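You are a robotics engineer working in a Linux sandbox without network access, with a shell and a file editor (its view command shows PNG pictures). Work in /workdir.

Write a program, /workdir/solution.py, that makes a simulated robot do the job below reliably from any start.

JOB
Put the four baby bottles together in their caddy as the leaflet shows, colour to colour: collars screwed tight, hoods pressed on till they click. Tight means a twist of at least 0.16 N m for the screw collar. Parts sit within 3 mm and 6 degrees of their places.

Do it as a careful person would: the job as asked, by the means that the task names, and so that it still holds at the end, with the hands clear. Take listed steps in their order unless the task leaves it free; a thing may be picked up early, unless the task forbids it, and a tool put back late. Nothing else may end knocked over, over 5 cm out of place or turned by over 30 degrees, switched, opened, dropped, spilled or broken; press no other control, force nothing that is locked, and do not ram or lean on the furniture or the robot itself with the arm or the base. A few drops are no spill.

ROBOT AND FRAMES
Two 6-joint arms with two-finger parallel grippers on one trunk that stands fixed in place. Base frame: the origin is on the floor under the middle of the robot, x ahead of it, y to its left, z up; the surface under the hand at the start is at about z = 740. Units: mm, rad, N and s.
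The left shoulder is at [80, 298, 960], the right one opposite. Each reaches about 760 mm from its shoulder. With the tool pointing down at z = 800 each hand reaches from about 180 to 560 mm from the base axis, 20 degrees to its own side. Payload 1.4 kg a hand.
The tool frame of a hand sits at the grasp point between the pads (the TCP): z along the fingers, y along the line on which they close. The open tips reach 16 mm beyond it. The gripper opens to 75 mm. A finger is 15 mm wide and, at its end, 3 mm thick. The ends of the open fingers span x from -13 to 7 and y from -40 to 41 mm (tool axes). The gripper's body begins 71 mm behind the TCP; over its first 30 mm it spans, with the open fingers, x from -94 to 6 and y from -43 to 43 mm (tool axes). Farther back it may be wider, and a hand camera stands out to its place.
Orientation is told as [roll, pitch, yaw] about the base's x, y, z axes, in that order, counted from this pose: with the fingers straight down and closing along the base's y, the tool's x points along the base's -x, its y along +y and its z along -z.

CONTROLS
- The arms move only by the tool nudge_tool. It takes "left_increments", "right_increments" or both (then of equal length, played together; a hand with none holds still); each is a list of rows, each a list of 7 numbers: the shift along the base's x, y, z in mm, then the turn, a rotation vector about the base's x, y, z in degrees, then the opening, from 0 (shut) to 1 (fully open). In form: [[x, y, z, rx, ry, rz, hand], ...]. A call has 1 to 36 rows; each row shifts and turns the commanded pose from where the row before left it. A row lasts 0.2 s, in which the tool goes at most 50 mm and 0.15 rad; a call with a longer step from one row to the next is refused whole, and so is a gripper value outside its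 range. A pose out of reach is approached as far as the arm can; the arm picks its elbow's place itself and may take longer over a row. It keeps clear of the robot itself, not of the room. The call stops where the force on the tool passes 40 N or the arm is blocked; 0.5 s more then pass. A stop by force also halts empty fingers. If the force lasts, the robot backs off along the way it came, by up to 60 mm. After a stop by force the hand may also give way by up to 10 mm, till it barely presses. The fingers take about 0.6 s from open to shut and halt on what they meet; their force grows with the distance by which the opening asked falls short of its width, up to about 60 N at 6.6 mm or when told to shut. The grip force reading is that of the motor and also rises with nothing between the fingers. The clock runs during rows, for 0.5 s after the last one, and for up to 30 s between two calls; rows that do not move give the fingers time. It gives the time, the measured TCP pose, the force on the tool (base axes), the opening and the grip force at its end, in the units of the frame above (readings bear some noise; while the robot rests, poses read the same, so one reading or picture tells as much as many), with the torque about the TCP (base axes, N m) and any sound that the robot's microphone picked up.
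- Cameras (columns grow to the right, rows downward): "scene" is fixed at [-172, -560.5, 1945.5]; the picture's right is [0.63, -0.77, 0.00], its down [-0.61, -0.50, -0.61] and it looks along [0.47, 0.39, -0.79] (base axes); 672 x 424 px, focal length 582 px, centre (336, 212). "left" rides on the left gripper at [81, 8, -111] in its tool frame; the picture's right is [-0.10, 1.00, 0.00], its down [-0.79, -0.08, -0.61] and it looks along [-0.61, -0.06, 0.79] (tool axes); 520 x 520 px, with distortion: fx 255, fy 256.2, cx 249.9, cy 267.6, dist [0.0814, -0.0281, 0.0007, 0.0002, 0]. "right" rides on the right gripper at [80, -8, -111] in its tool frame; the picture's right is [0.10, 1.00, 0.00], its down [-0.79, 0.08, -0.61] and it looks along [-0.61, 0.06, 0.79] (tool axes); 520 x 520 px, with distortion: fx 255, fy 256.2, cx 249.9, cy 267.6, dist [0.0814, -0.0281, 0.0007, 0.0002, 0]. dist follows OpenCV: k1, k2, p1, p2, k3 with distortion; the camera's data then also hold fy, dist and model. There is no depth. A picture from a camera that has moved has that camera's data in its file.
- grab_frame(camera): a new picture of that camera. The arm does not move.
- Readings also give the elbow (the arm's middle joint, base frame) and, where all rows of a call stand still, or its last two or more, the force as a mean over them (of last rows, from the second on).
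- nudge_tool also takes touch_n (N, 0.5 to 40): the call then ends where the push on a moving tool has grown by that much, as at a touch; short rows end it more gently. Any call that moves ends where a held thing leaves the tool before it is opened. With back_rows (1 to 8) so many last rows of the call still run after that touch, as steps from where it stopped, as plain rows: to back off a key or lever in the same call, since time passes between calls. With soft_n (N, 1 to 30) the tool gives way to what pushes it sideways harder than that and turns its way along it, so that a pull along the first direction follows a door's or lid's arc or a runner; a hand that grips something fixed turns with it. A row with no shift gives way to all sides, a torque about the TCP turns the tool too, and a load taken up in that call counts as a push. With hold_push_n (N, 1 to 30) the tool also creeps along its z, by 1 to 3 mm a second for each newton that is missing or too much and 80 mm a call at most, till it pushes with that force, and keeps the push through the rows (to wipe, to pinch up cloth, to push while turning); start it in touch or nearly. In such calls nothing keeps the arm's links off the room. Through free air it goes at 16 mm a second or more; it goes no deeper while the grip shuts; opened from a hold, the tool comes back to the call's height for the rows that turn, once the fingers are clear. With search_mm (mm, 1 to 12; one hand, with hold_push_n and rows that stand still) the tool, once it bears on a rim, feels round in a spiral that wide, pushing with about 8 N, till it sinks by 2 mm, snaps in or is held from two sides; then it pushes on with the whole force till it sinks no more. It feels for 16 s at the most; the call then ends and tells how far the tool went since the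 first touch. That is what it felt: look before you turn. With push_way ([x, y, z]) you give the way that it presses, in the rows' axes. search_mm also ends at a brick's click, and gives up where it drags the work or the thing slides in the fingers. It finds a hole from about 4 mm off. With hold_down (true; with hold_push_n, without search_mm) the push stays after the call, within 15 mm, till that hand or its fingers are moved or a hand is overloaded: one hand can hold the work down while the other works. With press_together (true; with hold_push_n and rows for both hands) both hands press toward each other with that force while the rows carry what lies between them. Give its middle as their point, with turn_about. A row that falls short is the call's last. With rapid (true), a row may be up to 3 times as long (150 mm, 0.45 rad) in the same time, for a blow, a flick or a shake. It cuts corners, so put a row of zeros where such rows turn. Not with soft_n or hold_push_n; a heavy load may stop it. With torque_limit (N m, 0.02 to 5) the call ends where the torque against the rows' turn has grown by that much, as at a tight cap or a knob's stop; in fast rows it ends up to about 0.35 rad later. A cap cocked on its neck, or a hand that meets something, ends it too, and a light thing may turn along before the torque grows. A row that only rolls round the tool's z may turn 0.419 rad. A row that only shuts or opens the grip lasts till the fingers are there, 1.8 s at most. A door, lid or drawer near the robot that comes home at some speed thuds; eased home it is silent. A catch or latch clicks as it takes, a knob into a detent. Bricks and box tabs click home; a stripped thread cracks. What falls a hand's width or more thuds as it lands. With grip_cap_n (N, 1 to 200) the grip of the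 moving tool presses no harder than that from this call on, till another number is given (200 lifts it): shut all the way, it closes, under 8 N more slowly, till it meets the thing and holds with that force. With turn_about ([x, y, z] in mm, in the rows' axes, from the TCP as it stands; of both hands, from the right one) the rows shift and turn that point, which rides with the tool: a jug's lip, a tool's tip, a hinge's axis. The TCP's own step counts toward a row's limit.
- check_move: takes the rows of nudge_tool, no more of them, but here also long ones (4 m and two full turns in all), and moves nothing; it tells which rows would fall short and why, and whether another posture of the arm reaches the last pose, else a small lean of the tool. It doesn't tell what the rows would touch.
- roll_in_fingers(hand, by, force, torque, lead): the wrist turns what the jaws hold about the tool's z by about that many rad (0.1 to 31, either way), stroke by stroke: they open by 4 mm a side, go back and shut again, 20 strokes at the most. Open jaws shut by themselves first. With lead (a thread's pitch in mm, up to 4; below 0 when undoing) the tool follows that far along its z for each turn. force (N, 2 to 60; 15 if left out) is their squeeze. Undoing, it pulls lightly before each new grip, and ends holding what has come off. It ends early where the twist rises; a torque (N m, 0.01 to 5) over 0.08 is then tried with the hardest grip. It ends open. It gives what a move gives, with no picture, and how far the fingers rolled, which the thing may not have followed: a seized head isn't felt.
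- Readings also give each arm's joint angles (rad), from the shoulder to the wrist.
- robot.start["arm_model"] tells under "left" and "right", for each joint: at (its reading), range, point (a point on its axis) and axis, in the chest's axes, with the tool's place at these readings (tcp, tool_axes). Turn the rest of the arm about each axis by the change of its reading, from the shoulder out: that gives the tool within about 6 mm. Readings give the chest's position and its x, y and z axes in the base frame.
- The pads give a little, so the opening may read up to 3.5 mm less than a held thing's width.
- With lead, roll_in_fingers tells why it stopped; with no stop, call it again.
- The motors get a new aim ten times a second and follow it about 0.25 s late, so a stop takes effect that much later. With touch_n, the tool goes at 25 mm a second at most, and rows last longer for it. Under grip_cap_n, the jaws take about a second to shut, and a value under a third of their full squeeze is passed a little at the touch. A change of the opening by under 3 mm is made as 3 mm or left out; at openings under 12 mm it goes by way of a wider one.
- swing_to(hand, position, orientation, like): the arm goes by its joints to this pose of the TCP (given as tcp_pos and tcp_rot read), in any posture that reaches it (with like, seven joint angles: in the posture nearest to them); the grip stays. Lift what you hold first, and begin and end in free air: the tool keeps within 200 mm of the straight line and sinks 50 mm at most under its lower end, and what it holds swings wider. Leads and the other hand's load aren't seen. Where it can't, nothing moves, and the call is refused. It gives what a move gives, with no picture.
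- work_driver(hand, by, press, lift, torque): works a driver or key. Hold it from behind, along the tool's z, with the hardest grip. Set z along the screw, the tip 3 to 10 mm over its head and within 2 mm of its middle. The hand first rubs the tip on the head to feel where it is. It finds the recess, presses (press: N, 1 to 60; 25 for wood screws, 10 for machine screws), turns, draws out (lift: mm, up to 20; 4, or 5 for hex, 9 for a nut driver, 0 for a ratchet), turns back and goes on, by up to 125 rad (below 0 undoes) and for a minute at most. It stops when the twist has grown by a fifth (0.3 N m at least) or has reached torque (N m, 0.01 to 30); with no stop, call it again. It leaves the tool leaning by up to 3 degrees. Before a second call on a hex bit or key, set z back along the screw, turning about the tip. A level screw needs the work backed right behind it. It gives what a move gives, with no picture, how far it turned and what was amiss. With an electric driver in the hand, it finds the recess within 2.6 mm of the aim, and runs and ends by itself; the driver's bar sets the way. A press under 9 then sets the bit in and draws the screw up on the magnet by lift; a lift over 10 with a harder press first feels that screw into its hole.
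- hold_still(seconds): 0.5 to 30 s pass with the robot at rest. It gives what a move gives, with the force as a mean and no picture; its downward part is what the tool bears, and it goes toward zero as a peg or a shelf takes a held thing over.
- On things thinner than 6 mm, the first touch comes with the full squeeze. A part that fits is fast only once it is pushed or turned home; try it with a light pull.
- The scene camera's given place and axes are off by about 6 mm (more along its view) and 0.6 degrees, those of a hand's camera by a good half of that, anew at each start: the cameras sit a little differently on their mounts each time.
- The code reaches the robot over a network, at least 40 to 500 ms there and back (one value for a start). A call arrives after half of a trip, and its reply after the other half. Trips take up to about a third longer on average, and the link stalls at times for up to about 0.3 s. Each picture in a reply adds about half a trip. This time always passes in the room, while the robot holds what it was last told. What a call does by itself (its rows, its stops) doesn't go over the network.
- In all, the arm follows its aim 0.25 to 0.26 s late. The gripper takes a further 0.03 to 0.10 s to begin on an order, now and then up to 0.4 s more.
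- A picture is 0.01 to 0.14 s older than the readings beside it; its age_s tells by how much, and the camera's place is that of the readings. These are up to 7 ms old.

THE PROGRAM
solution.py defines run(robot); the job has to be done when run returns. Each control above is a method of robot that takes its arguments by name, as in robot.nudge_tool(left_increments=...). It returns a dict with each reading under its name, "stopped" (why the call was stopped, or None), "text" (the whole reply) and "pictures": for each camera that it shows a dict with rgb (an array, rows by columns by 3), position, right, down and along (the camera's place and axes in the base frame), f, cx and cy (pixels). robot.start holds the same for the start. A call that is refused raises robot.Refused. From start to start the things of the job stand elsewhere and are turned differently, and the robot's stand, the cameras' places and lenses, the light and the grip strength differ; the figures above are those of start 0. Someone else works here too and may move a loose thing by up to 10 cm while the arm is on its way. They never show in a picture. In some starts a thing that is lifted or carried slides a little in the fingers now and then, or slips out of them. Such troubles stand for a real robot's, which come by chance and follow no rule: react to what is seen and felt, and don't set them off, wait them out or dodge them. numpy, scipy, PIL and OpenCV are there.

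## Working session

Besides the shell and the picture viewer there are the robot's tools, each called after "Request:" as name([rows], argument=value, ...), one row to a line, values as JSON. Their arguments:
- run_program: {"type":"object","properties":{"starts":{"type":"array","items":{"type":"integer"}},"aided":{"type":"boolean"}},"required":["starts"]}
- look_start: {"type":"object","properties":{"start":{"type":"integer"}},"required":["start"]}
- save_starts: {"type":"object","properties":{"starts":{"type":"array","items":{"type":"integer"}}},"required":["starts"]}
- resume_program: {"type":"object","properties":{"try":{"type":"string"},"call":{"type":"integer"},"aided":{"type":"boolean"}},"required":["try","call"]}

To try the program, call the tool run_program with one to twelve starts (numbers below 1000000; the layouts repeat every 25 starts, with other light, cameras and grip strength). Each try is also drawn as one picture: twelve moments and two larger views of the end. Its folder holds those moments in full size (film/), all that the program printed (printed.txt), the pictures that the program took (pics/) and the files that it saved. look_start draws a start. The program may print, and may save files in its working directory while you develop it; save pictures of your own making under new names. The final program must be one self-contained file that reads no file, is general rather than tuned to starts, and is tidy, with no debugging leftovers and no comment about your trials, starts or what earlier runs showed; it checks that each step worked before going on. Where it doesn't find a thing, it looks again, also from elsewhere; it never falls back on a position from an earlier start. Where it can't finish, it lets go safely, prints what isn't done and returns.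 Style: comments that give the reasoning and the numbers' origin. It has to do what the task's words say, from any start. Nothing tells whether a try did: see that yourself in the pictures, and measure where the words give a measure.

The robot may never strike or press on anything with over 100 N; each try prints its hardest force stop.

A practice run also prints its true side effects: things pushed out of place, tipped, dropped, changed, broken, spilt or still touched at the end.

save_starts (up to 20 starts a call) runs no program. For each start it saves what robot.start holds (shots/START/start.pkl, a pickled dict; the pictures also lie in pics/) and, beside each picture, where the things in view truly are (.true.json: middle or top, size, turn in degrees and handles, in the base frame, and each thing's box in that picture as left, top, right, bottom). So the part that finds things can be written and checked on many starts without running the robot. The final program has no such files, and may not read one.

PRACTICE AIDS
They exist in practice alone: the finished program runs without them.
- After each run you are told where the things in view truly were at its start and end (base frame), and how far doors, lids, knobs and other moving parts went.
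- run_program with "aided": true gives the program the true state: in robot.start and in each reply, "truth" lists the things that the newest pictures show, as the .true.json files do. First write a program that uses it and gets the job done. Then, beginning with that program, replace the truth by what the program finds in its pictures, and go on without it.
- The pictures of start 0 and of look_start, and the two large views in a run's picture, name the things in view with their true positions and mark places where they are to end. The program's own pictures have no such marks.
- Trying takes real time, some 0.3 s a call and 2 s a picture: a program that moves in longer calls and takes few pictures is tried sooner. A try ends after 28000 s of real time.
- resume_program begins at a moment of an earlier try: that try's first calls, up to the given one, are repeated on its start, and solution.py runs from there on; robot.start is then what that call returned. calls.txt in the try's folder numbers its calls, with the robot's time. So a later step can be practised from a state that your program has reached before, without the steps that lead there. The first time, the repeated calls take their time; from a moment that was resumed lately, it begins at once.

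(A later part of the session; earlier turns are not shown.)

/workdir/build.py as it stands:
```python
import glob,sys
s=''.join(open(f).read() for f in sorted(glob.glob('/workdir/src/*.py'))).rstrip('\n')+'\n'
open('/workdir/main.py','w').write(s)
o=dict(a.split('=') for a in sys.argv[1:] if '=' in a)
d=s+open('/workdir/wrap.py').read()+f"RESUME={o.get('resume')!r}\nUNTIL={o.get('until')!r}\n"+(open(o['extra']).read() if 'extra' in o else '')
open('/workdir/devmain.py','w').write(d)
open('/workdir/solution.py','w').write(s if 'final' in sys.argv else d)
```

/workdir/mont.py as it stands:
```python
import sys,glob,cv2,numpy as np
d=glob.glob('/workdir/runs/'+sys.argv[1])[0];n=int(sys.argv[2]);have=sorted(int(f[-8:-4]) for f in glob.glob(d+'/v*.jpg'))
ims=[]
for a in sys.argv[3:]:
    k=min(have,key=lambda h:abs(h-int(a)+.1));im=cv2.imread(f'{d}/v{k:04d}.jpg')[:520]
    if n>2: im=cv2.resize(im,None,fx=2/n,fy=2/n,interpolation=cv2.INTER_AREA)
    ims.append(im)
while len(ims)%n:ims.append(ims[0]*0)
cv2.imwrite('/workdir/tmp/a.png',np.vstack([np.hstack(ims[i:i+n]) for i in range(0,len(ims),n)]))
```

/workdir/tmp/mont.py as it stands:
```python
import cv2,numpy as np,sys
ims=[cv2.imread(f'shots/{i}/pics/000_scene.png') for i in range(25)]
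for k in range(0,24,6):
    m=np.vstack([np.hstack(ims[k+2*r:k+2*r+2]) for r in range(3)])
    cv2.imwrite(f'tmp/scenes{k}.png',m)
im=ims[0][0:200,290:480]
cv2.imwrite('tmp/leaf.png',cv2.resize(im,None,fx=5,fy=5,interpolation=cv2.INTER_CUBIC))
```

```bash
cd /workdir && cat src/8_job.py
```

```text
# --------------------------------------------------------------------------- the job

CUP = Grip(13, (-24, 66), 75, 64.2, 50)
HANDLE = Grip(62, (36, 72), 75, 53.5, 50)           # a bottle in its cup, by the clear part and past all that is on it
RACK_TOP = Grip(67, (-18, 36), 75, 45, 30)          # across the rack's top plate
HOOK = Grip(-7.5, (-114, -66, 66, 114), 0, 0, 10, 16, fits=False)   # the shut fingers' tip, about a level axis
BAND = Grip(3, (-24, 48), 68, 52.5, 60)             # the collar's knurled band
TIPS = Grip(50.4, (-12, 48), 0, 0, 10, 16)          # shut fingers 3 mm over the hood's flat top
CLOCKWISE = -np.radians(np.arange(0, 360, 4))
TIGHT, CLICKED = 89.5, 100.5                        # heights over the bottle's foot of a collar and a hood that are home
TWIST = .17                                         # N m; the job asks for 0.16
PITCH = 3.8                                         # mm; the collar sinks by 5.5 mm on its way
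RUN_DOWN = 600                                      # degrees; a collar goes down its thread in some 525
STEPS = ("bottle", "vent", "teat", "collar", "hood")


def in_the_way(bodies, size, start, way):
    """The bodies (given with their points) that a base of this size comes nearer to, and within 8 mm of."""
    def beside(poses, points):
        return (abs(apply(inverse(poses), points)[..., :2]) - size[:2]).max(-1).min()

    return [body for body, points in bodies.items() if beside(way, points) < min(8, beside(start, points) - 1)]


class Stroke:
    """A turn of a collar by one arm, in one lean, while it presses down."""

    def __init__(self, choices, lean, spins, press):
        self.side, self.lean, self.spins, self.press = choices.side, lean, spins, press
        self.backs, self.degrees = choices.back[lean, spins], 4 * (len(spins) - 1)

    def tools(self, collar):
        return BAND.tools(collar.position, UP, CLOCKWISE[self.spins])[self.lean]


class Job(Bench):
    """The leaflet's steps."""

    def __init__(self, robot):
        super().__init__(robot)
        self.done = {colour: [] for colour in COLOURS}
        self.nearer = 0                             # mm; how much nearer than usual the cups are wanted
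        self.slides = 0                             # of the caddy; each one has to gain more than the one before

    def open_seats(self, kind):
        return [colour for colour in COLOURS if kind not in self.done[colour]]

    def parts(self, kind):
        """One loose part for each open seat of this kind, as far as they are known."""
        if kind in ("vent", "teat"):
            return self.loose(kind)[:len(self.open_seats(kind))]
        return [body for colour in self.open_seats(kind) for body in self.loose(kind, colour)[:1]]

    def complete(self, *kinds):
        return all(len(self.parts(kind)) == len(self.open_seats(kind)) for kind in kinds)

    def attempt(self, step, *arguments, tries=20):
        """Repeat a step till it says that it is done.  A move that goes well counts as a quarter of a try."""
        self.shunned.clear()
        while tries > 0:
            try:
                self.planned = None
                self.recover()
                if step(*arguments):
                    return
                tries -= .25
            except (Trouble, self.robot.Refused) as trouble:
                print(f"Trying again: {trouble}.")
                tries -= 1
                # Where no plan was found at all, those that went wrong before get another chance.
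                self.shunned[:] = [] if self.planned is None else self.shunned + [self.planned]
        raise Trouble("too many tries went wrong")

    def line_up(self):
        """Any two cups give the caddy's row.  Keep the cups on the best such row, and add guesses for its gaps."""
        cups, rows = self.loose("cup"), []
        for a, b in combinations(cups, 2):
            steps = COLOURS.index(b.colour) - COLOURS.index(a.colour)
            if steps and abs(norm(b.position - a.position) / abs(steps) - SPACING) < 6:
                rows.append({colour: a.position + (b.position - a.position) * (step - COLOURS.index(a.colour)) / steps
                             for step, colour in enumerate(COLOURS)})
        if not rows:
            return False
        row = max(rows, key=lambda row: sum(cup.seen for cup in cups if norm(cup.position - row[cup.colour]) < 15))
        for colour, place in row.items():
            alike = [body for body in self.world.bodies if body.colour == colour]
            there = [body for body in alike if norm(body.position - place) < 20]
            cup = max((body for body in there if body.kind == "cup"), key=lambda body: body.seen, default=None)
            for body in alike:                      # the cups start empty, and there is one of each colour
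                if body is not cup and (body in there or body.kind == "cup"):
                    self.world.remove(body)
            if not cup:
                self.world.add(Body("cup", colour, place, UP), spread(4, .4, .004))
        return True

    def find_all(self):
        self.line_up()
        self.search(lambda: self.complete("cup", *STEPS), least=3)
        if not (self.line_up() and self.complete("cup")):
            raise Trouble("the caddy was not found")
        self.cups.update({cup.colour: cup for cup in self.parts("cup")})
        self.home = self.caddy()
        footprint(plate_of(self.home), self.ground.plates)
        self.ground.outline_things()
        self.rack_home = self.ground.rack
        return True

    # ---- the caddy

    def at_home(self, caddy, slack=0):
        """The job lets a thing end 5 cm and 30 degrees from its place; the slack takes up half of the margin."""
        distance, angle = gap(caddy, self.home)
        return (distance < 42.5 + 3.5 * slack) & (angle < np.radians(24.5 + 2.5 * slack))

    def best_slide(self, goals, further=lambda goal, blockers: 0):
        """The best place for the caddy, of its own and these, and the parts that stand in its way there.

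        A bottle spins in its cup unless it is pressed down with some 24 N, which an arm gives up to
        550 mm from its shoulder.  A slide that has to be undone at the end is the last resort.
        """
        caddy, cups = self.caddy(), np.array([cup.position for cup in self.cups.values()])
        goals = np.array([caddy, *goals])
        moved = apply(goals @ inverse(caddy), cups)
        far = np.min([norm(moved[..., :2] - shoulder[:2]) for shoulder in SHOULDER.values()], 0).max(1) + self.nearer
        slide = norm(moved - cups).max(1)
        stays = np.arange(len(goals)) == 0
        cost = (np.maximum(far[:, None] - (500, 535, 548), 0) @ (1, 2, 6) + .1 * slide + (20 + 8 * self.slides) * ~stays
                + 60 * ~self.at_home(goals, stays) + np.maximum(gap(goals, self.home)[0] - 45, 0))
        fixed, rim = distance_to((self.ground.heights() > 0) | ~self.ground.table), rim_of(PLATE)
        others = {b: b.points() for b in self.world.bodies if b not in self.stacks()}
        best = cost[0] + further(caddy, []), caddy, []
        for index in np.argsort(cost[1:]) + 1:
            if cost[index] >= best[0]:
                break
            way = between(caddy, goals[index], 4)
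            if fixed[cells_of(apply(way, rim))].min() < min(10, fixed[cells_of(apply(caddy, rim))].min()):
                continue
            blockers = in_the_way(others, PLATE, caddy, way)
            total = cost[index] + sum(3 if b.kind == "bottle" else 8 for b in blockers)
            if total < best[0]:
                best = min(best, (total + further(goals[index], blockers), goals[index], blockers), key=lambda each: each[0])
        return best[1:]

    def move_caddy(self, goal, blockers):
        """Set aside one of the parts in the caddy's way, or else slide it.  False if nothing is moved."""
        if blockers:
            self.set_aside(min(blockers, key=lambda body: self.source(body).cost.min()), swept(self.caddy(), goal, 12))
            return True
        return not np.array_equal(goal, self.caddy()) and self.slide_caddy(goal)

    def tows(self, lengths):
        """Where the caddy gets when any one of its bottles is shifted by one of these lengths, any way."""
        shifts = np.vstack([length * COMPASS for length in lengths])
        return np.vstack([towed(self.caddy(), cup.position, shifts) for cup in self.cups.values()])

    def bring_caddy(self):
        """One move towards having the caddy near enough to press on.  True once no move is worth it."""
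        if not self.open_seats("bottle"):
            return not self.move_caddy(*self.best_slide(self.tows(range(20, 141, 10))))
        goals = [pose(about(2, angle) @ self.home[:3, :3], self.home[:3, 3] + (x, y, 0))
                 for x in range(-150, 1, 6) for y in range(-42, 43, 6) for angle in np.radians(np.arange(-24, 25, 2))]
        return not self.move_caddy(*self.best_slide(goals))

    def shift_caddy(self, body):
        """One move towards getting a part out from behind the bottles.  False if no move is worth it."""
        def fetching(goal, blockers):
            bench = self.with_caddy(goal)           # a part on the caddy's base rides along
            moved = bench.world.bodies[self.world.bodies.index(body)]
            return np.inf if body in blockers else 15 * bench.source(moved, *blockers).cost.min()

        caddy, stacks = self.caddy(), self.stacks()
        if self.beneath(body.position) or not self.source(body, *stacks).cost.min() + RELAY < self.source(body).cost.min():
            return False
        goal, blockers = self.best_slide(self.tows((35, 70, 110)), fetching)
        if not self.move_caddy(goal, blockers):
            return False
        if not blockers:                            # at once, before the caddy is brought back
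            self.set_aside(body, swept(caddy, self.caddy(), 40))
        return True

    def return_caddy(self):
        if self.at_home(self.caddy(), 1):
            return True
        goals = self.tows(range(20, 141, 10))
        if not self.slide_caddy(goals[np.hypot(*gap(goals, self.home) * np.array([[1], [100]])).argmin()]):
            raise Trouble("the caddy cannot be put back")
        return False

    def slide_caddy(self, goal):
        """Slide the caddy by an empty cup, which turns it at will, or else by a bottle.  False if no arm can."""
        caddy, offers = self.caddy(), []
        after = self.room(*self.stacks())
        for cup in self.cups.values():
            motion, before = goal @ inverse(caddy), self.room(cup)
            end, grip, extra = apply(motion, cup.position[None])[0], CUP, norm(cup.position - caddy[:3, 3]) / 60
            if cup.kind == "bottle":
                distance, angle = gap(towed(caddy, cup.position, end - cup.position), goal)
                motion, grip, extra = pose(np.eye(3), end - cup.position), HANDLE, 10 + (distance + 100 * angle) / 3
            for side in SIDE:
                here = Choices(self.world, before, side, grip, cup.position, UP)
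                there = Choices(self.world, after, side, grip, end, UP, spins=SPINS + turn_of(motion[:3, :3])[2])
                cost = here.cost + there.cost + extra
                best = np.unravel_index(cost.argmin(), cost.shape)
                offers.append((cost[best], side, cup, grip, motion, here.tools[best], here.back[best], there.back[best]))
        cost, side, cup, grip, motion, tool, back, away = min(offers, key=lambda offer: offer[0])
        if cost == np.inf:
            return False
        arm = self.use(side)
        arm.opening = grip.opening
        self.approach(arm, cup, tool, back)
        arm.shut(grip.force)
        if abs(arm.width - grip.width) > 4:
            raise Trouble("the caddy is not in the fingers")
        start, self.slides = arm.tool, self.slides + 1
        try:
            arm.haul(motion @ start)
        finally:
            moved = levelled(arm.tool @ inverse(start), cup.position)
            if grip is HANDLE:
                moved = towed(caddy, cup.position, apply(moved, cup.position[None])[0] - cup.position) @ inverse(caddy)
            self.world.move(self.stacks(), moved, spread(4, 0, 0, .03 if grip is CUP else .08))
        arm.relax()
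        arm.open(grip.opening)
        arm.back = away
        arm.leave()
        self.find_caddy()
        return True

    # ---- the rack

    def shift_rack(self, body):
        """One move towards having the rack where the hand gets at this part.  False if no move is worth it.

        It stays within 38 mm and 22 degrees of its place, so it need not be put back.
        """
        rack, home, least = self.ground.rack, self.rack_home, self.source(body).cost.min() - RELAY
        if least < 0 or norm(self.ground.off_rack(body.position[None])[0]) > 160:
            return False
        others = {b: b.points() for b in self.world.bodies if norm((b.position - rack[:3, 3])[:2]) < 300}
        fixed, rim = distance_to((self.ground.board > 0) | footprint(plate_of(self.caddy())) | ~self.ground.table), rim_of(RACK_FOOT)
        fetching = {b: np.inf if b is body or b.placed else RELAY + self.source(b).cost.min() for b in others}
        best = None
        for angle in np.radians((0, -11, 11, -22, 22)):
            for shift in 38 * COMPASS:
                goal = pose(about(2, angle) @ home[:3, :3], home[:3, 3] + shift)
                way = between(rack, goal, 4)
                blockers = in_the_way(others, RACK_FOOT, rack, way)
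                cost = abs(angle) + sum(fetching[b] for b in blockers)
                if cost < least and fixed[cells_of(apply(way, rim))].min() >= min(10, fixed[cells_of(apply(rack, rim))].min()):
                    cost += self.with_rack(goal).source(body, *blockers).cost.min()
                    if cost < least:
                        least, best = cost, (goal, blockers)
        if best is None:
            return False
        goal, blockers = best
        if blockers:
            self.set_aside(min(blockers, key=fetching.get), widened(footprint(apply(np.array([rack, goal]), rim)), 40))
            return True
        return self.move_rack(goal)

    def move_rack(self, goal):
        """Lift the rack a little by the middle of its top plate and set it down at the goal.  False if no arm can."""
        rack, room, offers = self.ground.rack, self.with_rack(np.eye(4)).room(), []
        for side in SIDE:
            here, there = (Choices(self.world, room, side, RACK_TOP, place[:3, 3], UP, [8 * UP],
                                   turn_of(place[:3, :3])[2] + np.array([0, np.pi])) for place in (rack, goal))
            cost = here.cost + there.cost
            best = np.unravel_index(cost.argmin(), cost.shape)
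            offers.append((cost[best], side, here.tools[best], there.tools[best]))
        cost, side, tool, end = min(offers, key=lambda offer: offer[0])
        if cost == np.inf:
            return False
        arm = self.use(side)
        arm.opening, self.planned = RACK_TOP.opening, tool
< truncated lines 276-316 >
...ff[:2]) < 4.5 and lowest < off[2] < highest and body.axis[2] > np.cos(np.radians(tilt))

    def found_seated(self, kind):
        """Try whether a missing part has fallen home, where it does not stand out from the colours round it."""
        for colour in self.open_seats(kind):
            own = {"vent": "blue", "teat": "tan"}.get(kind, colour)
            if not self.complete(kind) and not self.lying_on(kind, colour) and not (own == colour and self.loose(kind, own)):
                guess = Body(kind, own, self.cups[colour].position + SEATS[kind].height * UP, UP)
                self.inspect(self.world.add(guess, spread(1.5, 1.5, .03)).position)
                if guess.seen == 1:
                    self.inspect(guess.position)
                if guess.seen < 2:
                    self.world.remove(guess)
        return self.complete(kind)

    def merge(self, body, colour, height):
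        """From now on the part is one body with its bottle.  What it hides is no longer looked for."""
        self.done[colour].append(body.kind)
        if body.kind == "bottle":
            self.world.remove(self.cups[colour])
            body.placed, self.cups[colour] = True, body
            body.layers.append(("cup", colour, -height))
            return
        self.world.remove(body)
        hidden, stack = {"teat": "vent", "hood": "teat"}.get(body.kind), self.cups[colour]
        stack.layers = [layer for layer in stack.layers if layer[0] != hidden] + [(body.kind, body.colour, height)]

    def still_seated(self, colour):
        """A vent's tube can tip a bottle in its cup.  One that is not seen upright since then is a loose part again."""
        bottle = self.cups[colour]
        for _ in range(3):
            if bottle.last > bottle.touched or self.done[colour] not in (["bottle"], ["bottle", "vent"]):
                return True
            self.inspect(bottle.position + PROFILES["bottle"][-1, 1] * UP)
        self.world.remove(bottle)
        self.cups[colour] = self.world.add(Body("cup", colour, np.r_[bottle.position[:2], TABLE], UP), spread(3, .4, .004))
        self.done[colour].clear()
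        self.suspect(bottle.position)
        return False

    def fit(self, kind):
        """One move towards having a part of this kind on each bottle.  True once all four are there."""
        for earlier in STEPS[:STEPS.index(kind)]:
            if self.open_seats(earlier):
                self.fit(earlier)
                return False
        self.ground.outline_things()
        for colour in self.open_seats(kind):
            for body in self.lying_on(kind, colour):
                if body.seen < 4 and not self.seated(body, colour, 2.5):
                    self.inspect(body.position, kind)
                if body not in self.world.bodies:
                    return False
                if self.seated(body, colour) or kind == "hood" and (kind, colour) in self.snapped:
                    if self.caddy_ready or kind not in ("collar", "hood"):
                        self.merge(body, colour, self.finish(body))
                        return False
        colours = self.open_seats(kind)
        if not colours:
            return True
        if not all(map(self.still_seated, colours)):
            return False
        if self.complete(kind):                     # a later part that the map lacks could be run into
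            self.search(lambda: self.complete(*STEPS), most=4)
        if not self.complete(kind):
            if not (self.search(lambda: self.complete(kind), kind) or self.found_seated(kind)):
                raise Trouble(f"a {kind} is missing")
            return False
        if not self.caddy_ready:
            self.caddy_ready = self.bring_caddy()
            return False
        bodies = self.parts(kind)
        for body in bodies:
            if body.tipped:
                if not (self.shift_rack(body) or self.shift_caddy(body)):
                    self.stand_up(body)
                return False
        sources, seats = [self.source(body) for body in bodies], [self.seat(kind, colour) for colour in colours]
        fitting = np.array([[body.colour in (colour, "blue", "tan") and self.lying_on(kind, colour) in ([], [body])
                             for colour in colours] for body in bodies])
        for stops in ([], None):
            if stops is None:
                stops = self.stops(bodies[0])
            ways = [[cheapest(source, [seat], stops) for seat in seats] for source in sources]
            costs = np.array([[way[0] for way in row] for row in ways])
            pairs = zip(*linear_sum_assignment(np.where(fitting, np.minimum(costs, 60 if stops else 3 * RELAY), 1000)))
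            row, column = min(pairs, key=lambda pair: costs[pair])
            if costs[row, column] < 2 * RELAY:
                break
        if self.shift_rack(bodies[row]) or self.shift_caddy(bodies[row]):
            return False
        if costs[row, column] == np.inf:
            self.make_room(bodies[row], colours[column], stops)
        else:
            self.carry(bodies[row], sources[row], ways[row][column][1])
        return False

    def make_room(self, body, colour, stops):
        """No grip brings a part: set aside a neighbour that is in the way, draw the part nearer, or look again."""
        def cost(*without):
            return cheapest(self.source(body, *without), [self.seat(body.kind, colour, *without)], stops)[0]

        if not (self.clear_round(body, cost, self.cups[colour].position)
                or body.kind == "collar" and body.upright and self.drag(body)):
            self.inspect(body.position, body.kind)
            raise Trouble(f"there is no way to bring the {body.colour} {body.kind}")

    def drag(self, collar):
        """Draw a collar nearer with a fingertip in its hole.  False if there is no way.

        To reach farther than a grip can, the hand has to lie so flat that its camera must be at the side.
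        """
        room, offers = self.room(collar), []
        dip = -17 * UP                              # from 9 mm over the hole, till the finger's flank lies on its rim
        for side, shoulder in SHOULDER.items():
            inward = unit((shoulder - collar.position) * (1, 1, 0))
            for way in about(2, np.radians(np.arange(-45, 46, 15))) @ inward:
                for shift in np.outer((50, 75, 100), way):
                    if room.distance(collar.position + np.linspace(0, 1, 9)[:, None] * shift).min() < RADIUS["collar"]:
                        continue
                    choices = Choices(self.world, room, side, HOOK, collar.position + 26 * UP - 5 * way, cross(way, UP),
                                      [dip, dip + shift / 2, dip + shift], np.radians(np.arange(0, 360, 3)))
                    best = np.unravel_index(choices.cost.argmin(), choices.cost.shape)
                    after = Station(self.world, room, GRIPS["collar"], collar.position + shift, UP, [20 * UP]).cost.min()
                    offers.append((choices.cost[best] + min(after, 10), side, shift, choices.tools[best], choices.back[best]))
        cost, *way = min(offers, key=lambda offer: offer[0], default=[np.inf])
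        if cost == np.inf:
            return False
        side, shift, tool, back = way
        arm = self.use(side)
        arm.opening = 0.0
        tool = self.approach(arm, collar, tool, back)
        for step in dip, dip + shift + 8 * unit(shift):
            arm.line(shifted(tool, step), 4)
        collar.position = collar.position + shift
        self.world.loosen(collar, collar.rest_spread(8))
        arm.back = STANDOFF * UP
        arm.leave()
        self.look(arm)
        return True

    # ---- screwing and pressing

    def stroke(self, collar, presses, least, most):
        """The longest clockwise stroke between these degrees, under the first of these presses that allows one."""
        room = self.room(collar, *self.beneath(collar.position))
        sunk = [-6 * UP]                            # the hand sinks under the press
        both_arms = [Choices(self.world, room, side, BAND, collar.position, UP, sunk, CLOCKWISE) for side in SIDE]
        for press in presses:
            offers = []
            for choices in both_arms:
                cost = np.where(most_press(choices.side, choices.q) >= press, choices.cost, np.inf)
                cost = np.where(cost < 5, cost, np.inf)
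                for degrees in range(most, least - 1, -12):
                    spins = (np.arange(len(CLOCKWISE))[:, None] + np.arange(degrees // 4 + 1)) % len(CLOCKWISE)
                    total = 12 * cost[:, spins].mean(2) - degrees
                    lean, first = np.unravel_index(total.argmin(), total.shape)
                    offers.append((total[lean, first], choices, lean, spins[first]))
            total, choices, lean, spins = min(offers, key=lambda offer: offer[0])
            if total < np.inf:
                return Stroke(choices, lean, spins, press)
        raise Trouble(f"no arm can turn the {collar.colour} collar")

    def twist(self, arm, collar, stroke, **options):
        """Shut, press, turn and let go.  Gives why the turn stopped, if it did."""
        tools = stroke.tools(collar)
        arm.settle(tools[0], step=4)
        arm.shut(BAND.force)
        if abs(arm.width - BAND.width) > 2.5:
            raise Trouble(f"the {collar.colour} collar is not rightly in the fingers")
        path = arm.joints(tools @ inverse(tools[0]) @ arm.tool) - arm.q
        stop = arm.follow([arm.q] * 4, np.linspace(0, stroke.press, 5)[1:])
        # Counted from where the press has left the joints: the links give some 6 mm, which takes a tenth off it.
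        stop = stop or arm.follow(arm.q + path[1:], stroke.press, **options)
        if not stop:
            arm.follow([arm.q] * 3, np.linspace(stroke.press, 0, 4)[1:])
            arm.relax()
        arm.open(BAND.opening)
        arm.back = stroke.backs[gap(tools, arm.tool)[1].argmin()]
        bottle = self.cups[collar.colour]
        collar.turned += stroke.degrees * (not stop)
        height = (collar.position - bottle.position) @ bottle.axis - PITCH * stroke.degrees / 360
        self.world.loosen(bottle, spread(1, 0, 0))
        self.world.attach(collar, bottle, max(height, TIGHT), spread(.5, 1.2, .01))
        return stop

    def begin(self, collar, stroke):
        arm = self.use(stroke.side)
        arm.opening = BAND.opening
        self.approach(arm, collar, stroke.tools(collar)[0], stroke.backs[0])
        return arm

    def rewind(self, arm, collar, stroke):
        """Take the open fingers back round the collar."""
        tools = stroke.tools(collar)
        arm.must(arm.follow(arm.joints(tools[gap(tools, arm.tool)[1].argmin()::-2])))
        arm.back = stroke.backs[0]
        self.look(arm)

    def screw(self, collar):
        """Run the collar down and tighten it.

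        The bottle turns along in its cup at about 0.0085 N m for each newton of press.  So 24 N
        leave the collar at 0.2 N m, and no stroke can strip the thread.
        """
        if collar.turned < RUN_DOWN:
            stroke = self.stroke(collar, (12,), 36, 180)
            arm = self.begin(collar, stroke)
            while True:
                arm.must(self.twist(arm, collar, stroke))
                if collar.turned >= RUN_DOWN:
                    break
                self.rewind(arm, collar, stroke)
            arm.leave()
        stroke = self.stroke(collar, range(27, 19, -1), 36, 60)
        arm, tight = self.begin(collar, stroke), False
        for count in range(6):                      # two strokes to tighten, then others to feel that it holds
            if count:
                self.rewind(arm, collar, stroke)
            stop = self.twist(arm, collar, stroke, **({"torque_limit": TWIST} if count > 1 else {}))
            tight = "torque" in (stop or "")
            if tight:
                break
            if "blocked" in (stop or ""):           # the press was more than the arm can give here
                stroke.press -= 1.5
            else:
                arm.must(stop)
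        arm.leave()
        self.look(arm)
        if not tight:
            raise Trouble(f"the {collar.colour} collar does not get tight")
        return TIGHT

    def click(self, hood):
        """Press the hood with the shut fingers till it is heard to snap on, which takes some 18 N."""
        room, offers = self.room(hood, *self.beneath(hood.position)), []
        for side in SIDE:
            choices = Choices(self.world, room, side, TIPS, hood.position, UP)
            press = np.minimum(np.nan_to_num(most_press(side, choices.q)), 28)
            best = np.unravel_index((choices.cost - press).argmin(), press.shape)
            offers.append((choices.cost[best] - press[best], side, press[best], choices.tools[best], choices.back[best]))
        cost, side, press, tool, back = min(offers, key=lambda offer: offer[0])
        if cost == np.inf:
            raise Trouble(f"no arm can press the {hood.colour} hood")
        arm = self.use(side)
        arm.opening = 0.0
        tool = self.approach(arm, hood, tool, back)
        arm.line(shifted(tool, -4.5 * UP), 2)
        arm.follow([arm.q] * 12, np.linspace(0, press, 13)[1:])
        arm.follow([arm.q] * 3, np.linspace(press, 0, 4)[1:])
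        arm.leave()
        self.world.loosen(hood, spread(1, 1.5, .01))
        self.look(arm)
        if arm.handled not in self.snapped:
            raise Trouble(f"the {hood.colour} hood did not click")
        return CLICKED

    def finish(self, body):
        """Do what a part on its seat still needs.  Gives its height there."""
        if body.kind not in ("collar", "hood"):
            return SEATS[body.kind].height
        try:
            height = self.screw(body) if body.kind == "collar" else self.click(body)
        except Trouble:                             # a nearer caddy allows a harder press; three failures are worth a slide
            self.nearer, self.caddy_ready = self.nearer + 8, False
            raise
        self.nearer = 0
        return height

    def work(self):
        self.survey()
        self.attempt(self.find_all, tries=4)
        for kind in STEPS:
            self.attempt(self.fit, kind)
        self.attempt(self.return_caddy, tries=6)

    def park(self):
        for arm in self.arms.values():
            arm.park(self.room())
        return True

    def withdraw(self):
        """Done or not, the hands end empty and clear."""
        self.leaving = True
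        self.attempt(self.park, tries=6)


def run(robot):
    job = Job(robot)
    for task in job.work, job.withdraw:
        try:
            task()
        except Trouble as trouble:
            print(f"Giving up: {trouble}.")
    for colour in COLOURS:
        missing = [kind for kind in STEPS if kind not in job.done[colour]]
        if missing:
            print(f"Not done on the {colour} bottle: {', '.join(missing)}.")
```

```bash
cd /workdir && sed -n 1,184p src/7_bench.py
```

```text
# --------------------------------------------------------------------------- looking and fetching

def lookout(side, heading, reach, height, tilt, roll):
    """The posture for a hand so far from its shoulder, leant outward and rolled (degrees; arrays too)."""
    heading, tilt, roll = np.radians([SIDE[side] * heading, tilt, SIDE[side] * roll])
    facing = about(2, heading)
    place = SHOULDER[side] * (1, 1, 0) + facing[..., 0] * np.expand_dims(reach, -1) + UP * np.expand_dims(height, -1)
    return solve_chain(side, pose(facing @ about(1, -tilt) @ about(2, roll) @ DOWN, place))


# A near and a far arc of overlapping pictures cover all that an arm can reach.
SWEEP = [(35, 230, 960, 0, 0), (-10, 230, 960, 0, 20), (-50, 300, 995, 0, 0), (-50, 420, 980, 10, -30),
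         (-25, 490, 960, 20, 30), (-10, 360, 990, 5, -50), (10, 470, 960, 20, -20), (30, 420, 980, 10, 40)]
LOOKOUTS = np.reshape(np.meshgrid(np.arange(-60, 49, 18), (250, 330, 410, 490), 990, (0, 15, 30), np.arange(-90, 91, 45)), (5, -1))
LATTICE = np.stack(np.meshgrid(*(np.arange(a, b, 25) for a, b in WORK_AREA.T), TABLE + 15), -1).reshape(-1, 3)

# A part that catches on a rim is lifted and tried again: in the middle, then round it.
ASIDES = np.array([(0, 0, 0), (0, 0, 0), (2, 0, 0), (-2, 0, 0), (0, 2, 0), (0, -2, 0), *(2.6 * CORNERS)])
# Where someone may have put the caddy, seen from where it was: up to 10 cm away, and turned.
CADDY_MOVES = np.array([pose(about(2, angle), np.array([x, y, 0])) for angle in np.radians(np.arange(-45, 46, 3))
                        for x in range(-114, 115, 6) for y in range(-114, 115, 6) if np.hypot(x, y) < 120])


class Bench:
    """The table as the robot knows it, and how a part is found, taken and put down."""

    def __init__(self, robot):
        self.robot, self.world, self.ground = robot, Map(dict(MOUNT)), Ground()
        self.planned, self.shunned = None, []       # the tool's pose being worked towards; those that led to trouble
        self.snapped = set()                        # the parts that were heard to snap home
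        self.arms = {side: Arm(robot, side, self.world, self.snapped) for side in SIDE}
        self.cups, self.lenses = self.world.cups, {}
        self.home = self.rack_home = None           # where the caddy and the rack stood before the robot moved them
        self.rack_lost = self.leaving = False       # leaving: the work is over, and only the hands still matter
        self.caddy_ready = False                    # whether it stands near enough to work on
        self.doubt = np.ones(len(LATTICE))          # how likely an unknown part is at each lattice point

    def caddy(self):
        return caddy_pose(np.array([self.cups[colour].position for colour in COLOURS]))

    def room(self, *without):
        bodies = [body for body in self.world.bodies if body not in without]
        return Room(self.world, self.ground.heights(), bodies, self.caddy() if self.cups else None, self.shunned)

    def with_rack(self, rack):
        """The bench as it would be with the rack at this pose."""
        bench = copy.copy(self)
        bench.ground = copy.copy(self.ground)
        bench.ground.rack = rack
        return bench

    def with_caddy(self, caddy):
        """The bench as it would be with the caddy at this pose."""
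        bench, moved = copy.copy(self), {body: copy.copy(body) for body in self.stacks()}
        for body in moved.values():
            body.position = apply(caddy @ inverse(self.caddy()), body.position[None])[0]
        bench.world, bench.cups = copy.copy(self.world), {colour: moved[cup] for colour, cup in self.cups.items()}
        bench.world.bodies = [moved.get(body, body) for body in self.world.bodies]
        return bench

    def use(self, side):
        """The arm of this side, with the other one out of its way."""
        for arm in self.arms.values():
            if arm.side != side and not arm.parked:
                arm.park(self.room())
        return self.arms[side]

    # ---- looking

    def picture(self, arm):
        reply = self.robot.grab_frame(camera=arm.side)
        arm.listen(reply)
        return View(reply["pictures"][arm.side])

    def look(self, arm, astray=None):
        view, mount, held = self.picture(arm), self.world.mounts[arm.side], []
        view.hide_fingers(mount, arm.width)
        view.in_rack = inverse(self.ground.rack) @ self.camera(arm)
        if arm.load:
            arm.load.check(view, mount, arm.width, arm.tool[2, :3], self.solids(arm.side, arm.q, view))
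            held = solids_of(arm.load.body.layers, *arm.load.in_view(mount))
        was_lost = self.caddy_lost
        self.world.observe(arm.side, arm.q, view, held, astray)
        self.ground.carve(view, self.camera(arm), held + self.solids(arm.side, arm.q, view))
        if self.caddy_lost and not was_lost:
            raise Trouble("the caddy is not where it was")
        return view

    @property
    def caddy_lost(self):
        return self.world.caddy_missed >= 2

    def camera(self, arm):
        return self.world.camera(arm.side, arm.q)[0]

    def solids(self, side, q, view):
        return [solid for solids in self.world.ahead(view, self.world.camera(side, q)[0]).values() for solid in solids]

    def sees(self, body):
        return body in self.world.bodies and body.last == self.world.looks

    def in_sight(self, side, postures, points, room):
        """How well the camera shows each point (columns) in each posture (rows): 0 for not, 1 from 300 mm."""
        view, cameras = self.lenses[side], self.world.tool(side, postures) @ self.world.mounts[side]
        own, eyes = apply(inverse(cameras), points), cameras[:, None, :3, 3]
        seen = view.shows(view.project(own)) & (own[..., 2] > 30) & (norm(own) < 480)
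        for height in (35, 55, 75, 100):
            share = (TABLE + height - points[:, 2:]) / (eyes[..., 2:] - points[:, 2:])
            seen &= (room.heights[cells_of(points + share * (eyes - points))] < height) | (share[..., 0] < 0)
        return seen * np.minimum(300 / norm(own), 1.5)

    def survey(self):
        """Sweep both cameras over the table, and learn the cameras' mounts and the arms' errors."""
        shots, room = [], self.room()
        for side in SIDE:
            arm = self.use(side)
            for view in SWEEP:
                arm.travel(lookout(side, *view), room)
                shots.append((side, arm.q, self.picture(arm)))
            views = [view for _, _, view in shots[-len(SWEEP):]]
            self.world.mounts[side], self.lenses[side] = find_mount(side, views, arm.width), views[0]
            for view in views:
                view.hide_fingers(self.world.mounts[side], arm.width)
        for _ in range(2):                          # the first pass only finds the arms' errors
            self.world.restart()
            for shot in shots:
                self.world.observe(*shot)
        for side, q, view in shots:
            self.ground.carve(view, self.world.camera(side, q)[0], self.solids(side, q, view))
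        self.ground.outline_table()
        self.ground.outline_things()
        self.world.table = widened(self.ground.table, -20)
        self.doubt *= self.ground.table[cells_of(LATTICE)]
        room = self.room()
        for side, q, _ in shots:
            self.doubt[self.in_sight(side, q[None], LATTICE, room)[0] > 0] *= .3

    def suspect(self, place):
        """A part is gone from here.  It is most likely near: others move things by 10 cm at the most."""
        near = np.exp(-(norm(LATTICE[:, :2] - place[:2]) / 110) ** 2)
        self.doubt = np.maximum(self.doubt, (.03 + near) * self.ground.table[cells_of(LATTICE)])

    def look_at(self, points, weights, visited, astray=None):
        """Look at as much of these points as one picture shows, not from where it was tried.

        Gives the arm, its picture and which points that shows.
        """
        room, offers = self.room(), []
        for arm in [arm for arm in self.arms.values() if arm.load] or self.arms.values():
            postures = lookout(arm.side, *LOOKOUTS)
            postures = postures[(margins(postures) > (.1, .1, .3, .1, .1, .1)).all(1)]
            postures = postures[room.clearance(arm.side, postures, OPEN) >= 25]
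            seen = self.in_sight(arm.side, postures, points, room)
            gain = seen @ weights / (3 + abs(postures - arm.q).max(1) + arm.parked)
            for q in [arm.q] + [q for side, q in visited if side == arm.side]:
                gain *= np.minimum(abs(postures - q).max(1) / .6, 1) ** 2
            offers.append((gain.max(), arm.side, postures[gain.argmax()], seen[gain.argmax()] > 0))
        _, side, posture, seen = max(offers, key=lambda offer: offer[0])
        arm = self.use(side)
        visited += [(side, arm.q), (side, posture)]
        if not arm.load:
            arm.opening = OPEN
        arm.travel(posture, room)
        return arm, self.look(arm, astray), seen

    def search(self, found, astray=None, least=0, most=14):
        """Look from wherever most is still to be seen, till `found()` holds."""
        visited = []
        for count in range(most):
            if count >= least and found():
                return True
            unsure = [b.position + HEIGHT[b.kind] * UP for b in self.world.bodies if b.seen < 2]
            weights = np.r_[self.doubt, np.full(len(unsure), 20 * self.doubt.max())]
            _, _, seen = self.look_at(np.vstack([LATTICE, *unsure]), weights, visited, astray)
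            self.doubt[seen[:len(LATTICE)]] *= .3
        return found()

    def inspect(self, place, astray=None):
        """Look at a place from two new sides."""
        visited = []
        for _ in range(2):
            self.look_at(place + 40 * CORNERS, np.ones(4), visited, astray)
```

```bash
cd /workdir && sed -n 274,320p src/8_job.py; cat wrap.py | head -120; W=220 ./lg 071_start70 660 700 . | head -70
```

```text
        arm = self.use(side)
        arm.opening, self.planned = RACK_TOP.opening, tool
        arm.travel(arm.joints([shifted(tool, STANDOFF * UP)])[0], self.room())
        arm.back, self.rack_lost = STANDOFF * UP, True
        for over in (25, 0):
            view, plate = self.look(arm), apply(inverse(self.camera(arm)) @ rack, rim_of(RACK - (10, 10, 0)))
            if view.coloured("wood", view.project(plate), 0).mean() > .15:
                raise Trouble("the rack is not where it was")
            arm.settle(shifted(tool, over * UP), 2, 2.5)
        arm.shut(RACK_TOP.force)
        if abs(arm.width - RACK_TOP.width) > 4:
            raise Trouble("the rack is not in the fingers")
        try:
            for place in shifted(tool, 7 * UP), shifted(end, 7 * UP), end:
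                arm.line(place, 3)
        finally:
            self.ground.rack = levelled(arm.tool @ inverse(tool), rack[:3, 3]) @ rack
        arm.relax()
        arm.open(RACK_TOP.opening)
        arm.leave()
        self.find_rack()
        return True

    # ---- the parts

    def seat(self, kind, colour, *without):
        base, (height, rise, _, _) = self.cups[colour], SEATS[kind]
        room = self.room(*self.beneath(base.position), *self.lying_on(kind, colour), *without)
        return Station(self.world, room, GRIPS[kind], base.position + height * UP, UP, [rise / 2 * UP, (rise + 6) * UP], base)

    def lying_on(self, kind, colour):
        place = self.cups[colour].position + SEATS[kind].height * UP
        return [b for b in self.loose(kind) if norm(b.position - place) < 20]

    def seated(self, body, colour, tilt=5):
        """Whether a part is on its seat.  Level and low enough, it is round or in the part below, which centres it.

        A collar gets the benefit of the doubt: it hooks into its thread at once, so that the bottle
        would come up with it, and the press of the first stroke rights it anyway.
        """
        off = body.position - self.cups[colour].position - SEATS[body.kind].height * UP
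        lowest, highest, tilt = (-8, 3.5, 2.5 * tilt) if body.kind == "collar" else (-3.5, 2.3, tilt)
        return norm(off[:2]) < 4.5 and lowest < off[2] < highest and body.axis[2] > np.cos(np.radians(tilt))

    def found_seated(self, kind):
        """Try whether a missing part has fallen home, where it does not stand out from the colours round it."""
        for colour in self.open_seats(kind):


# =========================================================================== development only
import pickle, time, functools, os, sys, traceback
np.set_printoptions(precision=1, suppress=True, linewidth=200)
cv2.setNumThreads(1)
NM = {'baby bottle': 'bottle', 'vent tube': 'vent', 'teat': 'teat', 'screw collar': 'collar', 'bottle hood': 'hood'}
class Proxy:
    def __init__(s, robot, n=0):
        s.robot, s.n, s.start, s.Refused, s.clock, s.truth, s.wait = robot, n, robot.start, robot.Refused, robot.start['clock'], None, 0
        s.log = open('log.txt', 'w', buffering=1)
    def __getattr__(s, name):
        def call(**k):
            t = time.time()
            r = getattr(s.robot, name)(**k)
            s.wait += time.time() - t
            s.n += 1
            s.clock = r.get('clock', s.clock)
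            if 'truth' in r and name == 'grab_frame': s.truth = r['truth']
            if name != 'grab_frame': s.last = r
            extra = [l for l in r['text'].split('\n') if 'heard' in l or 'reach' in l]
            if r.get('stopped') or extra: L('  !!', r.get('stopped'), extra)
            return r
        return call
def L(*a):
    print(f'{P.n:4d} {P.clock:6.0f}', *a, file=P.log)
def truths(tr):
    out = []
    for t in tr or []:
        c = np.array(t['centre'], float); y = np.radians(t['yaw'])
        if 'caddy' in t['name']: out += [('cup', np.r_[c[:2] + (k - 1.5) * 82 * np.array([np.cos(y), np.sin(y)]), 740], 0) for k in range(4)]
        elif t['name'] in NM:
            k = NM[t['name']]; a = np.radians(t['tilt']); a = np.array([np.sin(a) * np.sin(y), -np.sin(a) * np.cos(y), np.cos(a)])
            out.append((k, c + a * {'vent': 32.3, 'bottle': -50, 'teat': -20, 'collar': -9, 'hood': -24}[k], t['tilt']))
    return out
def tr(kind, pos):
    c = [t for t in truths(P.truth) if t[0] == kind]
    if not c: return ''
    t = min(c, key=lambda t: norm(t[1] - pos))
    return f'true-est {t[1] - pos} tilt {t[2]}' if norm(t[1] - pos) < 120 else ''
def B(b): return f'{b.colour} {b.kind} {b.position} t{np.degrees(np.arccos(b.axis[2].clip(-1, 1))):.0f} s{b.seen}{"a" * int(b.askew)}'
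def hook(cls, name, before=None, after=None):
    f = getattr(cls, name)
    @functools.wraps(f)
    def g(s, *a, **k):
        if before: before(s, *a, **k)
        r = f(s, *a, **k)
        if after: after(s, r, *a, **k)
        return r
    setattr(cls, name, g)
FOCUS = []
def after_look(s, view, arm, astray=None):
    w = s.world; n = sum(b.last == w.looks for b in w.bodies); t = f'  look {arm.side[0]} n{n}'
    if arm.load:
        l = arm.load; l.position, l.axis = l.inside; p = apply(arm.tool, l.position[None])[0]
        for b in FOCUS:
            if b in w.bodies:
                cam, mo = w.camera(arm.side, arm.q); R_ = w.relative(arm.side, cam, mo, b, p)[:3]; R_ = cam[:3, :3] @ R_; t += f' sig {np.sqrt(np.diag(R_ @ w.covariance @ R_.T))}'
        t += f' load {"ok" if l.ok else "UNSEEN"} in {l.position} a{np.degrees(np.arctan2(l.axis[0], -l.axis[2])):.1f} w{arm.width} at {p} {tr(l.body.kind, p)} {" ".join(DBG[-2:])}'
    for b in FOCUS:
        t += f' | {"+" if s.sees(b) else "-" if b in w.bodies else "X"}{B(b)} {tr(b.kind, b.position)}'
    L(t)
    f = 1.5; im = cv2.resize(np.clip(view.image * 1.2, 0, 255).astype(np.uint8)[:, :, ::-1], None, fx=f, fy=f, interpolation=cv2.INTER_CUBIC)
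    cam = w.camera(arm.side, arm.q)[0]; A = {b: S for b, S in w.ahead(view, cam).items()}
    if arm.load: A[arm.load] = solids_of(arm.load.body.layers, *arm.load.in_view(w.mounts[arm.side]))
    al = [x for S in A.values() for x in S]
    for b, S in A.items():
        for x in S:
            if x.colour and x.middle[2] < 330:
                for p in view.project(open_outline(view, x, al)[0])[::2]:
                    cv2.circle(im, tuple(((p + .5) * f).astype(int)), 1, (255, 255, 255) if (b.ok if b is arm.load else b.last == w.looks) else (0, 0, 255), -1)
    cv2.putText(im, str(P.n), (5, 20), 0, .7, (0, 255, 255), 2)
    cv2.imwrite(f'v{P.n:04d}.jpg', im, [cv2.IMWRITE_JPEG_QUALITY, 80])
    QLOG.write(repr((P.n, arm.side, arm.q.tolist(), arm.width)) + '\n')
def focus(*b): FOCUS[:] = [x for x in b if x]
def save(s, name):
    rob = s.robot; s.robot = None
    for a in s.arms.values(): a.robot = None
    lenses = s.lenses; s.lenses = {}
    import copy, gzip
    for k, v in lenses.items():
        v = s.lenses[k] = copy.copy(v); v.masks = v.soft = v.pale = v.wood = None; v.image = np.zeros(v.image.shape[:2] + (0,))
    pts = s.ground.points; s.ground.points = None
    class Pk(pickle.Pickler):
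        def persistent_id(_, o):
            if isinstance(o, type) and globals().get(o.__name__) is o and o.__name__ != 'Rotation': return o.__name__
            if isinstance(o, Grip):
                for k, v in GRIPS.items():
                    if o in v: return (k, v.index(o))
                for k, v in RIGHTING.items():
                    if o in v: return (k, -1)
    try:
        with gzip.open(name, 'wb', 1) as f: Pk(f).dump(plain(s))
    except Exception as e: L('save failed', e)
    s.robot, s.lenses, s.ground.points = rob, lenses, pts
    for a in s.arms.values(): a.robot = rob
def plain(s):
    # objects -> nested dicts, so that no class has to be importable
    memo = {}
    def go(o):
        if isinstance(o, (Job, Map, Ground, Arm, Body, View, Load)):
            if id(o) not in memo:
                memo[id(o)] = d = {'__c': type(o).__name__}; d.update({k: go(v) for k, v in vars(o).items()})
            return memo[id(o)]
        if isinstance(o, dict): return {k: go(v) for k, v in o.items()}
        if isinstance(o, list): return [go(v) for v in o]
        return o
    return go(s)
def restore(name, robot=None):
    import gzip
    class Up(pickle.Unpickler):
        def persistent_load(_, k): return GRIPS[k[0]][k[1]] if k[1] >= 0 else RIGHTING[k[0]][0]
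    memo = {}
    def go(o):
        if isinstance(o, dict) and '__c' in o:
            if id(o) not in memo:
                c = globals()[o['__c']]; memo[id(o)] = x = c.__new__(c)
                if c is Body: x.__init__(o['kind'], o['colour'], o['position'], o['axis'])
                if c is Job and robot: x.__init__(robot)
                vars(x).update({k: go(v) for k, v in o.items() if k != '__c'})
 671 1310 haul off [-0.6 -2.6 0.] lag [-35. 15.2 -11.7]
 674 1314 find_caddy
 676 1317 look r n5 | -teal bottle [516.3 148.6 748.] t0 s63 T [-46.3 8.4 -0.] tilt 0 | +purple bottle [388.6 -62.8 748.] t0 s72 T [-7.6 -7.2 -0.] tilt 0
 678 1320 look r n2 | -teal bottle [516.2 148.3 748.] t0 s63 T [-46.2 8.7 -0.] tilt 0 | +purple bottle [388.5 -63.2 748.1] t0 s73 T [-7.5 -6.8 -0.1] tilt 0
 680 1324 look r n3 | -teal bottle [516. 148.1 748.] t0 s63 T [-46. 8.9 -0.] tilt 0 | +purple bottle [388.3 -63.4 748.1] t0 s74 T [-7.3 -6.6 -0.1] tilt 0
 682 1327 look r n6 | -teal bottle [515.9 148. 748.] t0 s63 T [-45.9 9. -0.] tilt 0 | +purple bottle [388.2 -63.5 748.1] t0 s75 T [-7.2 -6.5 -0.1] tilt 0
 685 1336 look l n2 | -teal bottle [515.9 148. 748.] t0 s63 T [-45.9 9. -0.] tilt 0 | +purple bottle [388.2 -63.4 748.1] t0 s76 T [-7.2 -6.6 -0.1] tilt 0
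 687 1339 look l n5 | -teal bottle [516.1 148. 748.] t0 s63 T [-46.1 9. -0.] tilt 0 | +purple bottle [388.2 -63.4 748.1] t0 s77 T [-7.2 -6.6 -0.1] tilt 0
 689 1342 look l n5 | -teal bottle [516.3 147.9 748.] t0 s63 T [-46.3 9.1 -0.] tilt 0 | +purple bottle [388.3 -63.3 748.1] t0 s78 T [-7.3 -6.7 -0.1] tilt 0
 691 1346 look l n4 | -teal bottle [516.6 147.7 748.] t0 s63 T [-46.6 9.3 -0.] tilt 0 | +purple bottle [388.4 -63.3 748.1] t0 s79 T [-7.4 -6.7 -0.1] tilt 0
 691 1346 TROUBLE the caddy was not found again
 691 1346 == fit teat real 69 wait 44
 691 1346 search
 691 1346 take grip 26 lean 36.0 open 34 cost 1.0 0.2 RELAY [295. 120. 739.5] [0. 0. 1.]
 692 1355 approach right tan teat [485.3 32.7 740.3] t0 s2 q [52. 116. 85. 101. 98. -120.]
 694 1361 look r n2 | -tan teat [485.2 32.5 740.3] t0 s2 T [-26.2 -0.5 7.7] tilt 0
 696 1364 look r n2 | -tan teat [485.3 32.3 740.3] t0 s2 T [-26.3 -0.3 7.7] tilt 0
 696 1364 TROUBLE the tan teat is not where it was
 697 1367 == fit teat real 79 wait 51
 697 1367 search
 699 1370 look r n7
```

```bash
cd /workdir && cat rp.py; grep -n "caddy_missed" -B6 -A6 src/3_map.py | head -120; grep -n "def recover" -A45 src/7_bench.py; grep -n "def towed" -A22 src/*.py
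```

```text
import sys,glob,json,time;sys.path.insert(0,'/workdir')
import devmain as M
from devmain import *
np.set_printoptions(precision=2,suppress=True,linewidth=170)
def rd(r):return glob.glob('/workdir/runs/'+r)[0]
def job(r,n):
    return restore(max(f for f in glob.glob(rd(r)+'/ck*.pk') if int(f[-7:-3])<=n))
def picfile(d,n):
    G=[int(l.split()[0]) for l in open(d+'/calls.txt') if 'grab_frame' in l]
    F=sorted((f for f in glob.glob(d+'/pics/*.png') if not f.split('/')[-1].startswith('000_')),key=lambda f:int(f.split('/')[-1].split('_')[0]))
    return F[G.index(n)-len(G)]
def shot(r,n,j=None):
    d=rd(r);Q={q[0]:q for q in map(eval,open(d+'/q.txt'))};_,h,q,w=Q[n][:4]
    f=picfile(d,n);p=json.load(open(f[:-3]+'json'));p['rgb']=cv2.imread(f)[:,:,::-1];v=View(p)
    if j:v.hide_fingers(j.world.mounts[h],w)
    return h,np.array(q),w,v
def looks(r):return [q[0] for q in map(eval,open(rd(r)+'/q.txt'))]
def zoom(v,S,al=None,f=4,half=70,reach=3):
    c=v.project(S[0].middle[None])[0];al=al or S
    A=np.array([[f,0,f*(half-c[0])],[0,f,f*(half-c[1])]],np.float32)
    im=cv2.warpAffine(np.clip(v.image*1.2,0,255).astype(np.uint8)[:,:,::-1],A,(2*half*f,2*half*f),flags=cv2.INTER_CUBIC)
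    for s in S:
        if s.colour:
            p,n=open_outline(v,s,al)
            if not len(p):continue
            o,_=find_edges(v,s.colour,p,n,reach)
            for x,e in zip(v.project(p),o):cv2.circle(im,tuple(np.rint(A@np.r_[x,1]).astype(int)),2,(0,0,255) if e!=e else (255,255,255) if abs(e)<1.1 else (0,255,255),-1)
    return im
def show(ims,n=3):
    ims=list(ims)
    while len(ims)%n:ims.append(ims[0]*0)
    cv2.imwrite('/workdir/tmp/a.png',np.vstack([np.hstack(ims[i:i+n]) for i in range(0,len(ims),n)]))
93-    GATE = 30.0                                     # chi-square of 5 unknowns; passed once in 60000
94-
95-    def __init__(self, mounts):
96-        self.mounts, self.looks = mounts, 0
97-        self.cups = {}                              # by colour, once the caddy is found
98-        self.table = np.zeros(CELLS, bool)          # where the table is sure to be
99:        self.caddy_missed = 0                       # pictures in a row that should have shown a cup and did not
100-        size = len(self.ARM)
101-        self.slots = {side: slice(i * size, (i + 1) * size) for i, side in enumerate(SIDE)}
102-        self.errors = {side: np.zeros(size) for side in SIDE}
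103-        self.restart()
104-
105-    def restart(self):
--
405-                cups_missed += coloured < .8
406-            elif coloured < .25:                    # bare wood in its place counts double
407-                body.missed += 1 + ((shape & view.wood & (1 - view.masks["tan"])).sum() > .6 * area)
408-                if body.missed > min(body.seen, 3):
409-                    self.remove(body)
410-        if any(cup.last == self.looks for cup in self.cups.values()):
411:            self.caddy_missed = 0
412-        else:
413:            self.caddy_missed += cups_missed > 0
414-
415-
416-COMPASS = about(2, np.arange(12) * np.pi / 6)[..., 0]
417-# 90 directions, some 21 degrees apart, and the upright.
418-AXES = [UP] + [np.array([np.sqrt(1 - z * z) * np.cos(2.4 * i), np.sqrt(1 - z * z) * np.sin(2.4 * i), z])
419-               for i, z in enumerate(np.linspace(.975, -1, 90))]
455:    def recover(self):
456-        """After trouble: draw the hands back, and leave them empty."""
457-        for arm in self.arms.values():
458-            # A part that keeps meeting the table does not lie in the fingers as it seems to.  It is let go there.
459-            if arm.load and (abs(arm.width - arm.load.grip.width) > arm.load.grip.slack + 2.5
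460-                             or arm.load.bumps >= 2 and arm.tool[2, 3] < TABLE + HEIGHT["bottle"]):
461-                arm.load = None
462-                self.suspect(arm.tool[:3, 3])
463-            if not arm.load and not arm.opening:
464-                arm.relax()
465-                arm.open(arm.width + 14)
466-            arm.leave()
467-        if self.caddy_lost and not self.leaving:
468-            before = self.caddy()
469-            try:
470-                self.find_caddy()
471-            finally:
472-                self.home = self.caddy() @ inverse(before) @ self.home
473-        if self.rack_lost and not self.leaving:
474-            before = self.ground.rack
475-            self.find_rack()
476-            self.rack_home = self.ground.rack @ inverse(before) @ self.rack_home
477-        for arm in self.arms.values():
478-            if arm.load:
479-                self.look(arm)
480-                self.put_anywhere(arm)
src/4_room.py:38:def towed(caddy, cup, shifts):
src/4_room.py-39-    """Where the caddy gets when the bottle at this place is shifted.  That spins in its cup, so the caddy trails.
src/4_room.py-40-
src/4_room.py-41-    Its weight rubs on the table at some 85 mm from its middle, on the mean.
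src/4_room.py-42-    """
src/4_room.py-43-    lever = (cup - caddy[:3, 3]) * (1, 1, 0)
src/4_room.py-44-    bearing = np.arctan2(cross(shifts, lever)[..., 2], shifts @ lever)
src/4_room.py-45-    left = np.tan(bearing / 2) * np.exp(-norm(shifts) * norm(lever) / (lever @ lever + 85 ** 2))
src/4_room.py-46-    rotation = about(2, 2 * np.arctan(left) - bearing)
src/4_room.py-47-    return pose(rotation, cup + shifts - rotation @ cup) @ caddy
src/4_room.py-48-
src/4_room.py-49-
src/4_room.py-50-def swept(start, goal, margin):
src/4_room.py-51-    """The cells that the caddy passes between two poses, with a margin."""
src/4_room.py-52-    return widened(footprint(np.vstack([plate_of(start), plate_of(goal)])), margin)
src/4_room.py-53-
src/4_room.py-54-
src/4_room.py-55-def rings_of(layers, position, axis, count=16):
src/4_room.py-56-    """For each solid of a body, the points of its profile's circles."""
src/4_room.py-57-    angles = np.linspace(0, 2 * np.pi, count, endpoint=False)
src/4_room.py-58-    for solid in solids_of(layers, position, axis):
src/4_room.py-59-        radius, height = solid.profile[1:-1].T[..., None]
src/4_room.py-60-        yield apply(solid.pose, np.stack([radius * np.cos(angles), radius * np.sin(angles), height + 0 * angles], -1))
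```

```bash
cd /workdir && python3 build.py && ./py mont.py 071_start70 3 676 678 680 682 687 689 && W=260 ./lg 071_start70 650 675 . | head -30
```

```text
 650 1264 == fit bottle real 0 wait 0
 650 1264 == fit vent real 0 wait 0
 650 1264 == fit teat real 0 wait 0
 650 1264 search
 650 1264 slide_caddy [456.7 44.] -124.0
 650 1264 approach right purple bottle [482.8 -113.7 748.] t0 s67 q [38. 52. 189. 18. 151. -8.]
 652 1287 look r n4 | +purple bottle [482.8 -113.7 748.] t0 s68 T [-8.8 -7.3 -0.] tilt 0
 654 1290 look r n4 | +purple bottle [482.8 -113.7 748.1] t0 s69 T [-8.8 -7.3 -0.1] tilt 0
 656 1293 look r n4 | +purple bottle [482.9 -113.7 748.] t0 s70 T [-8.9 -7.3 -0.] tilt 0
 658 1295 look r n4 | +purple bottle [482.9 -113.7 748.] t0 s71 T [-8.9 -7.3 -0.] tilt 0
 659 1297 shut 51.5 54.7
 671 1310 haul off [-0.6 -2.6 0.] lag [-35. 15.2 -11.7]
 674 1314 find_caddy
```

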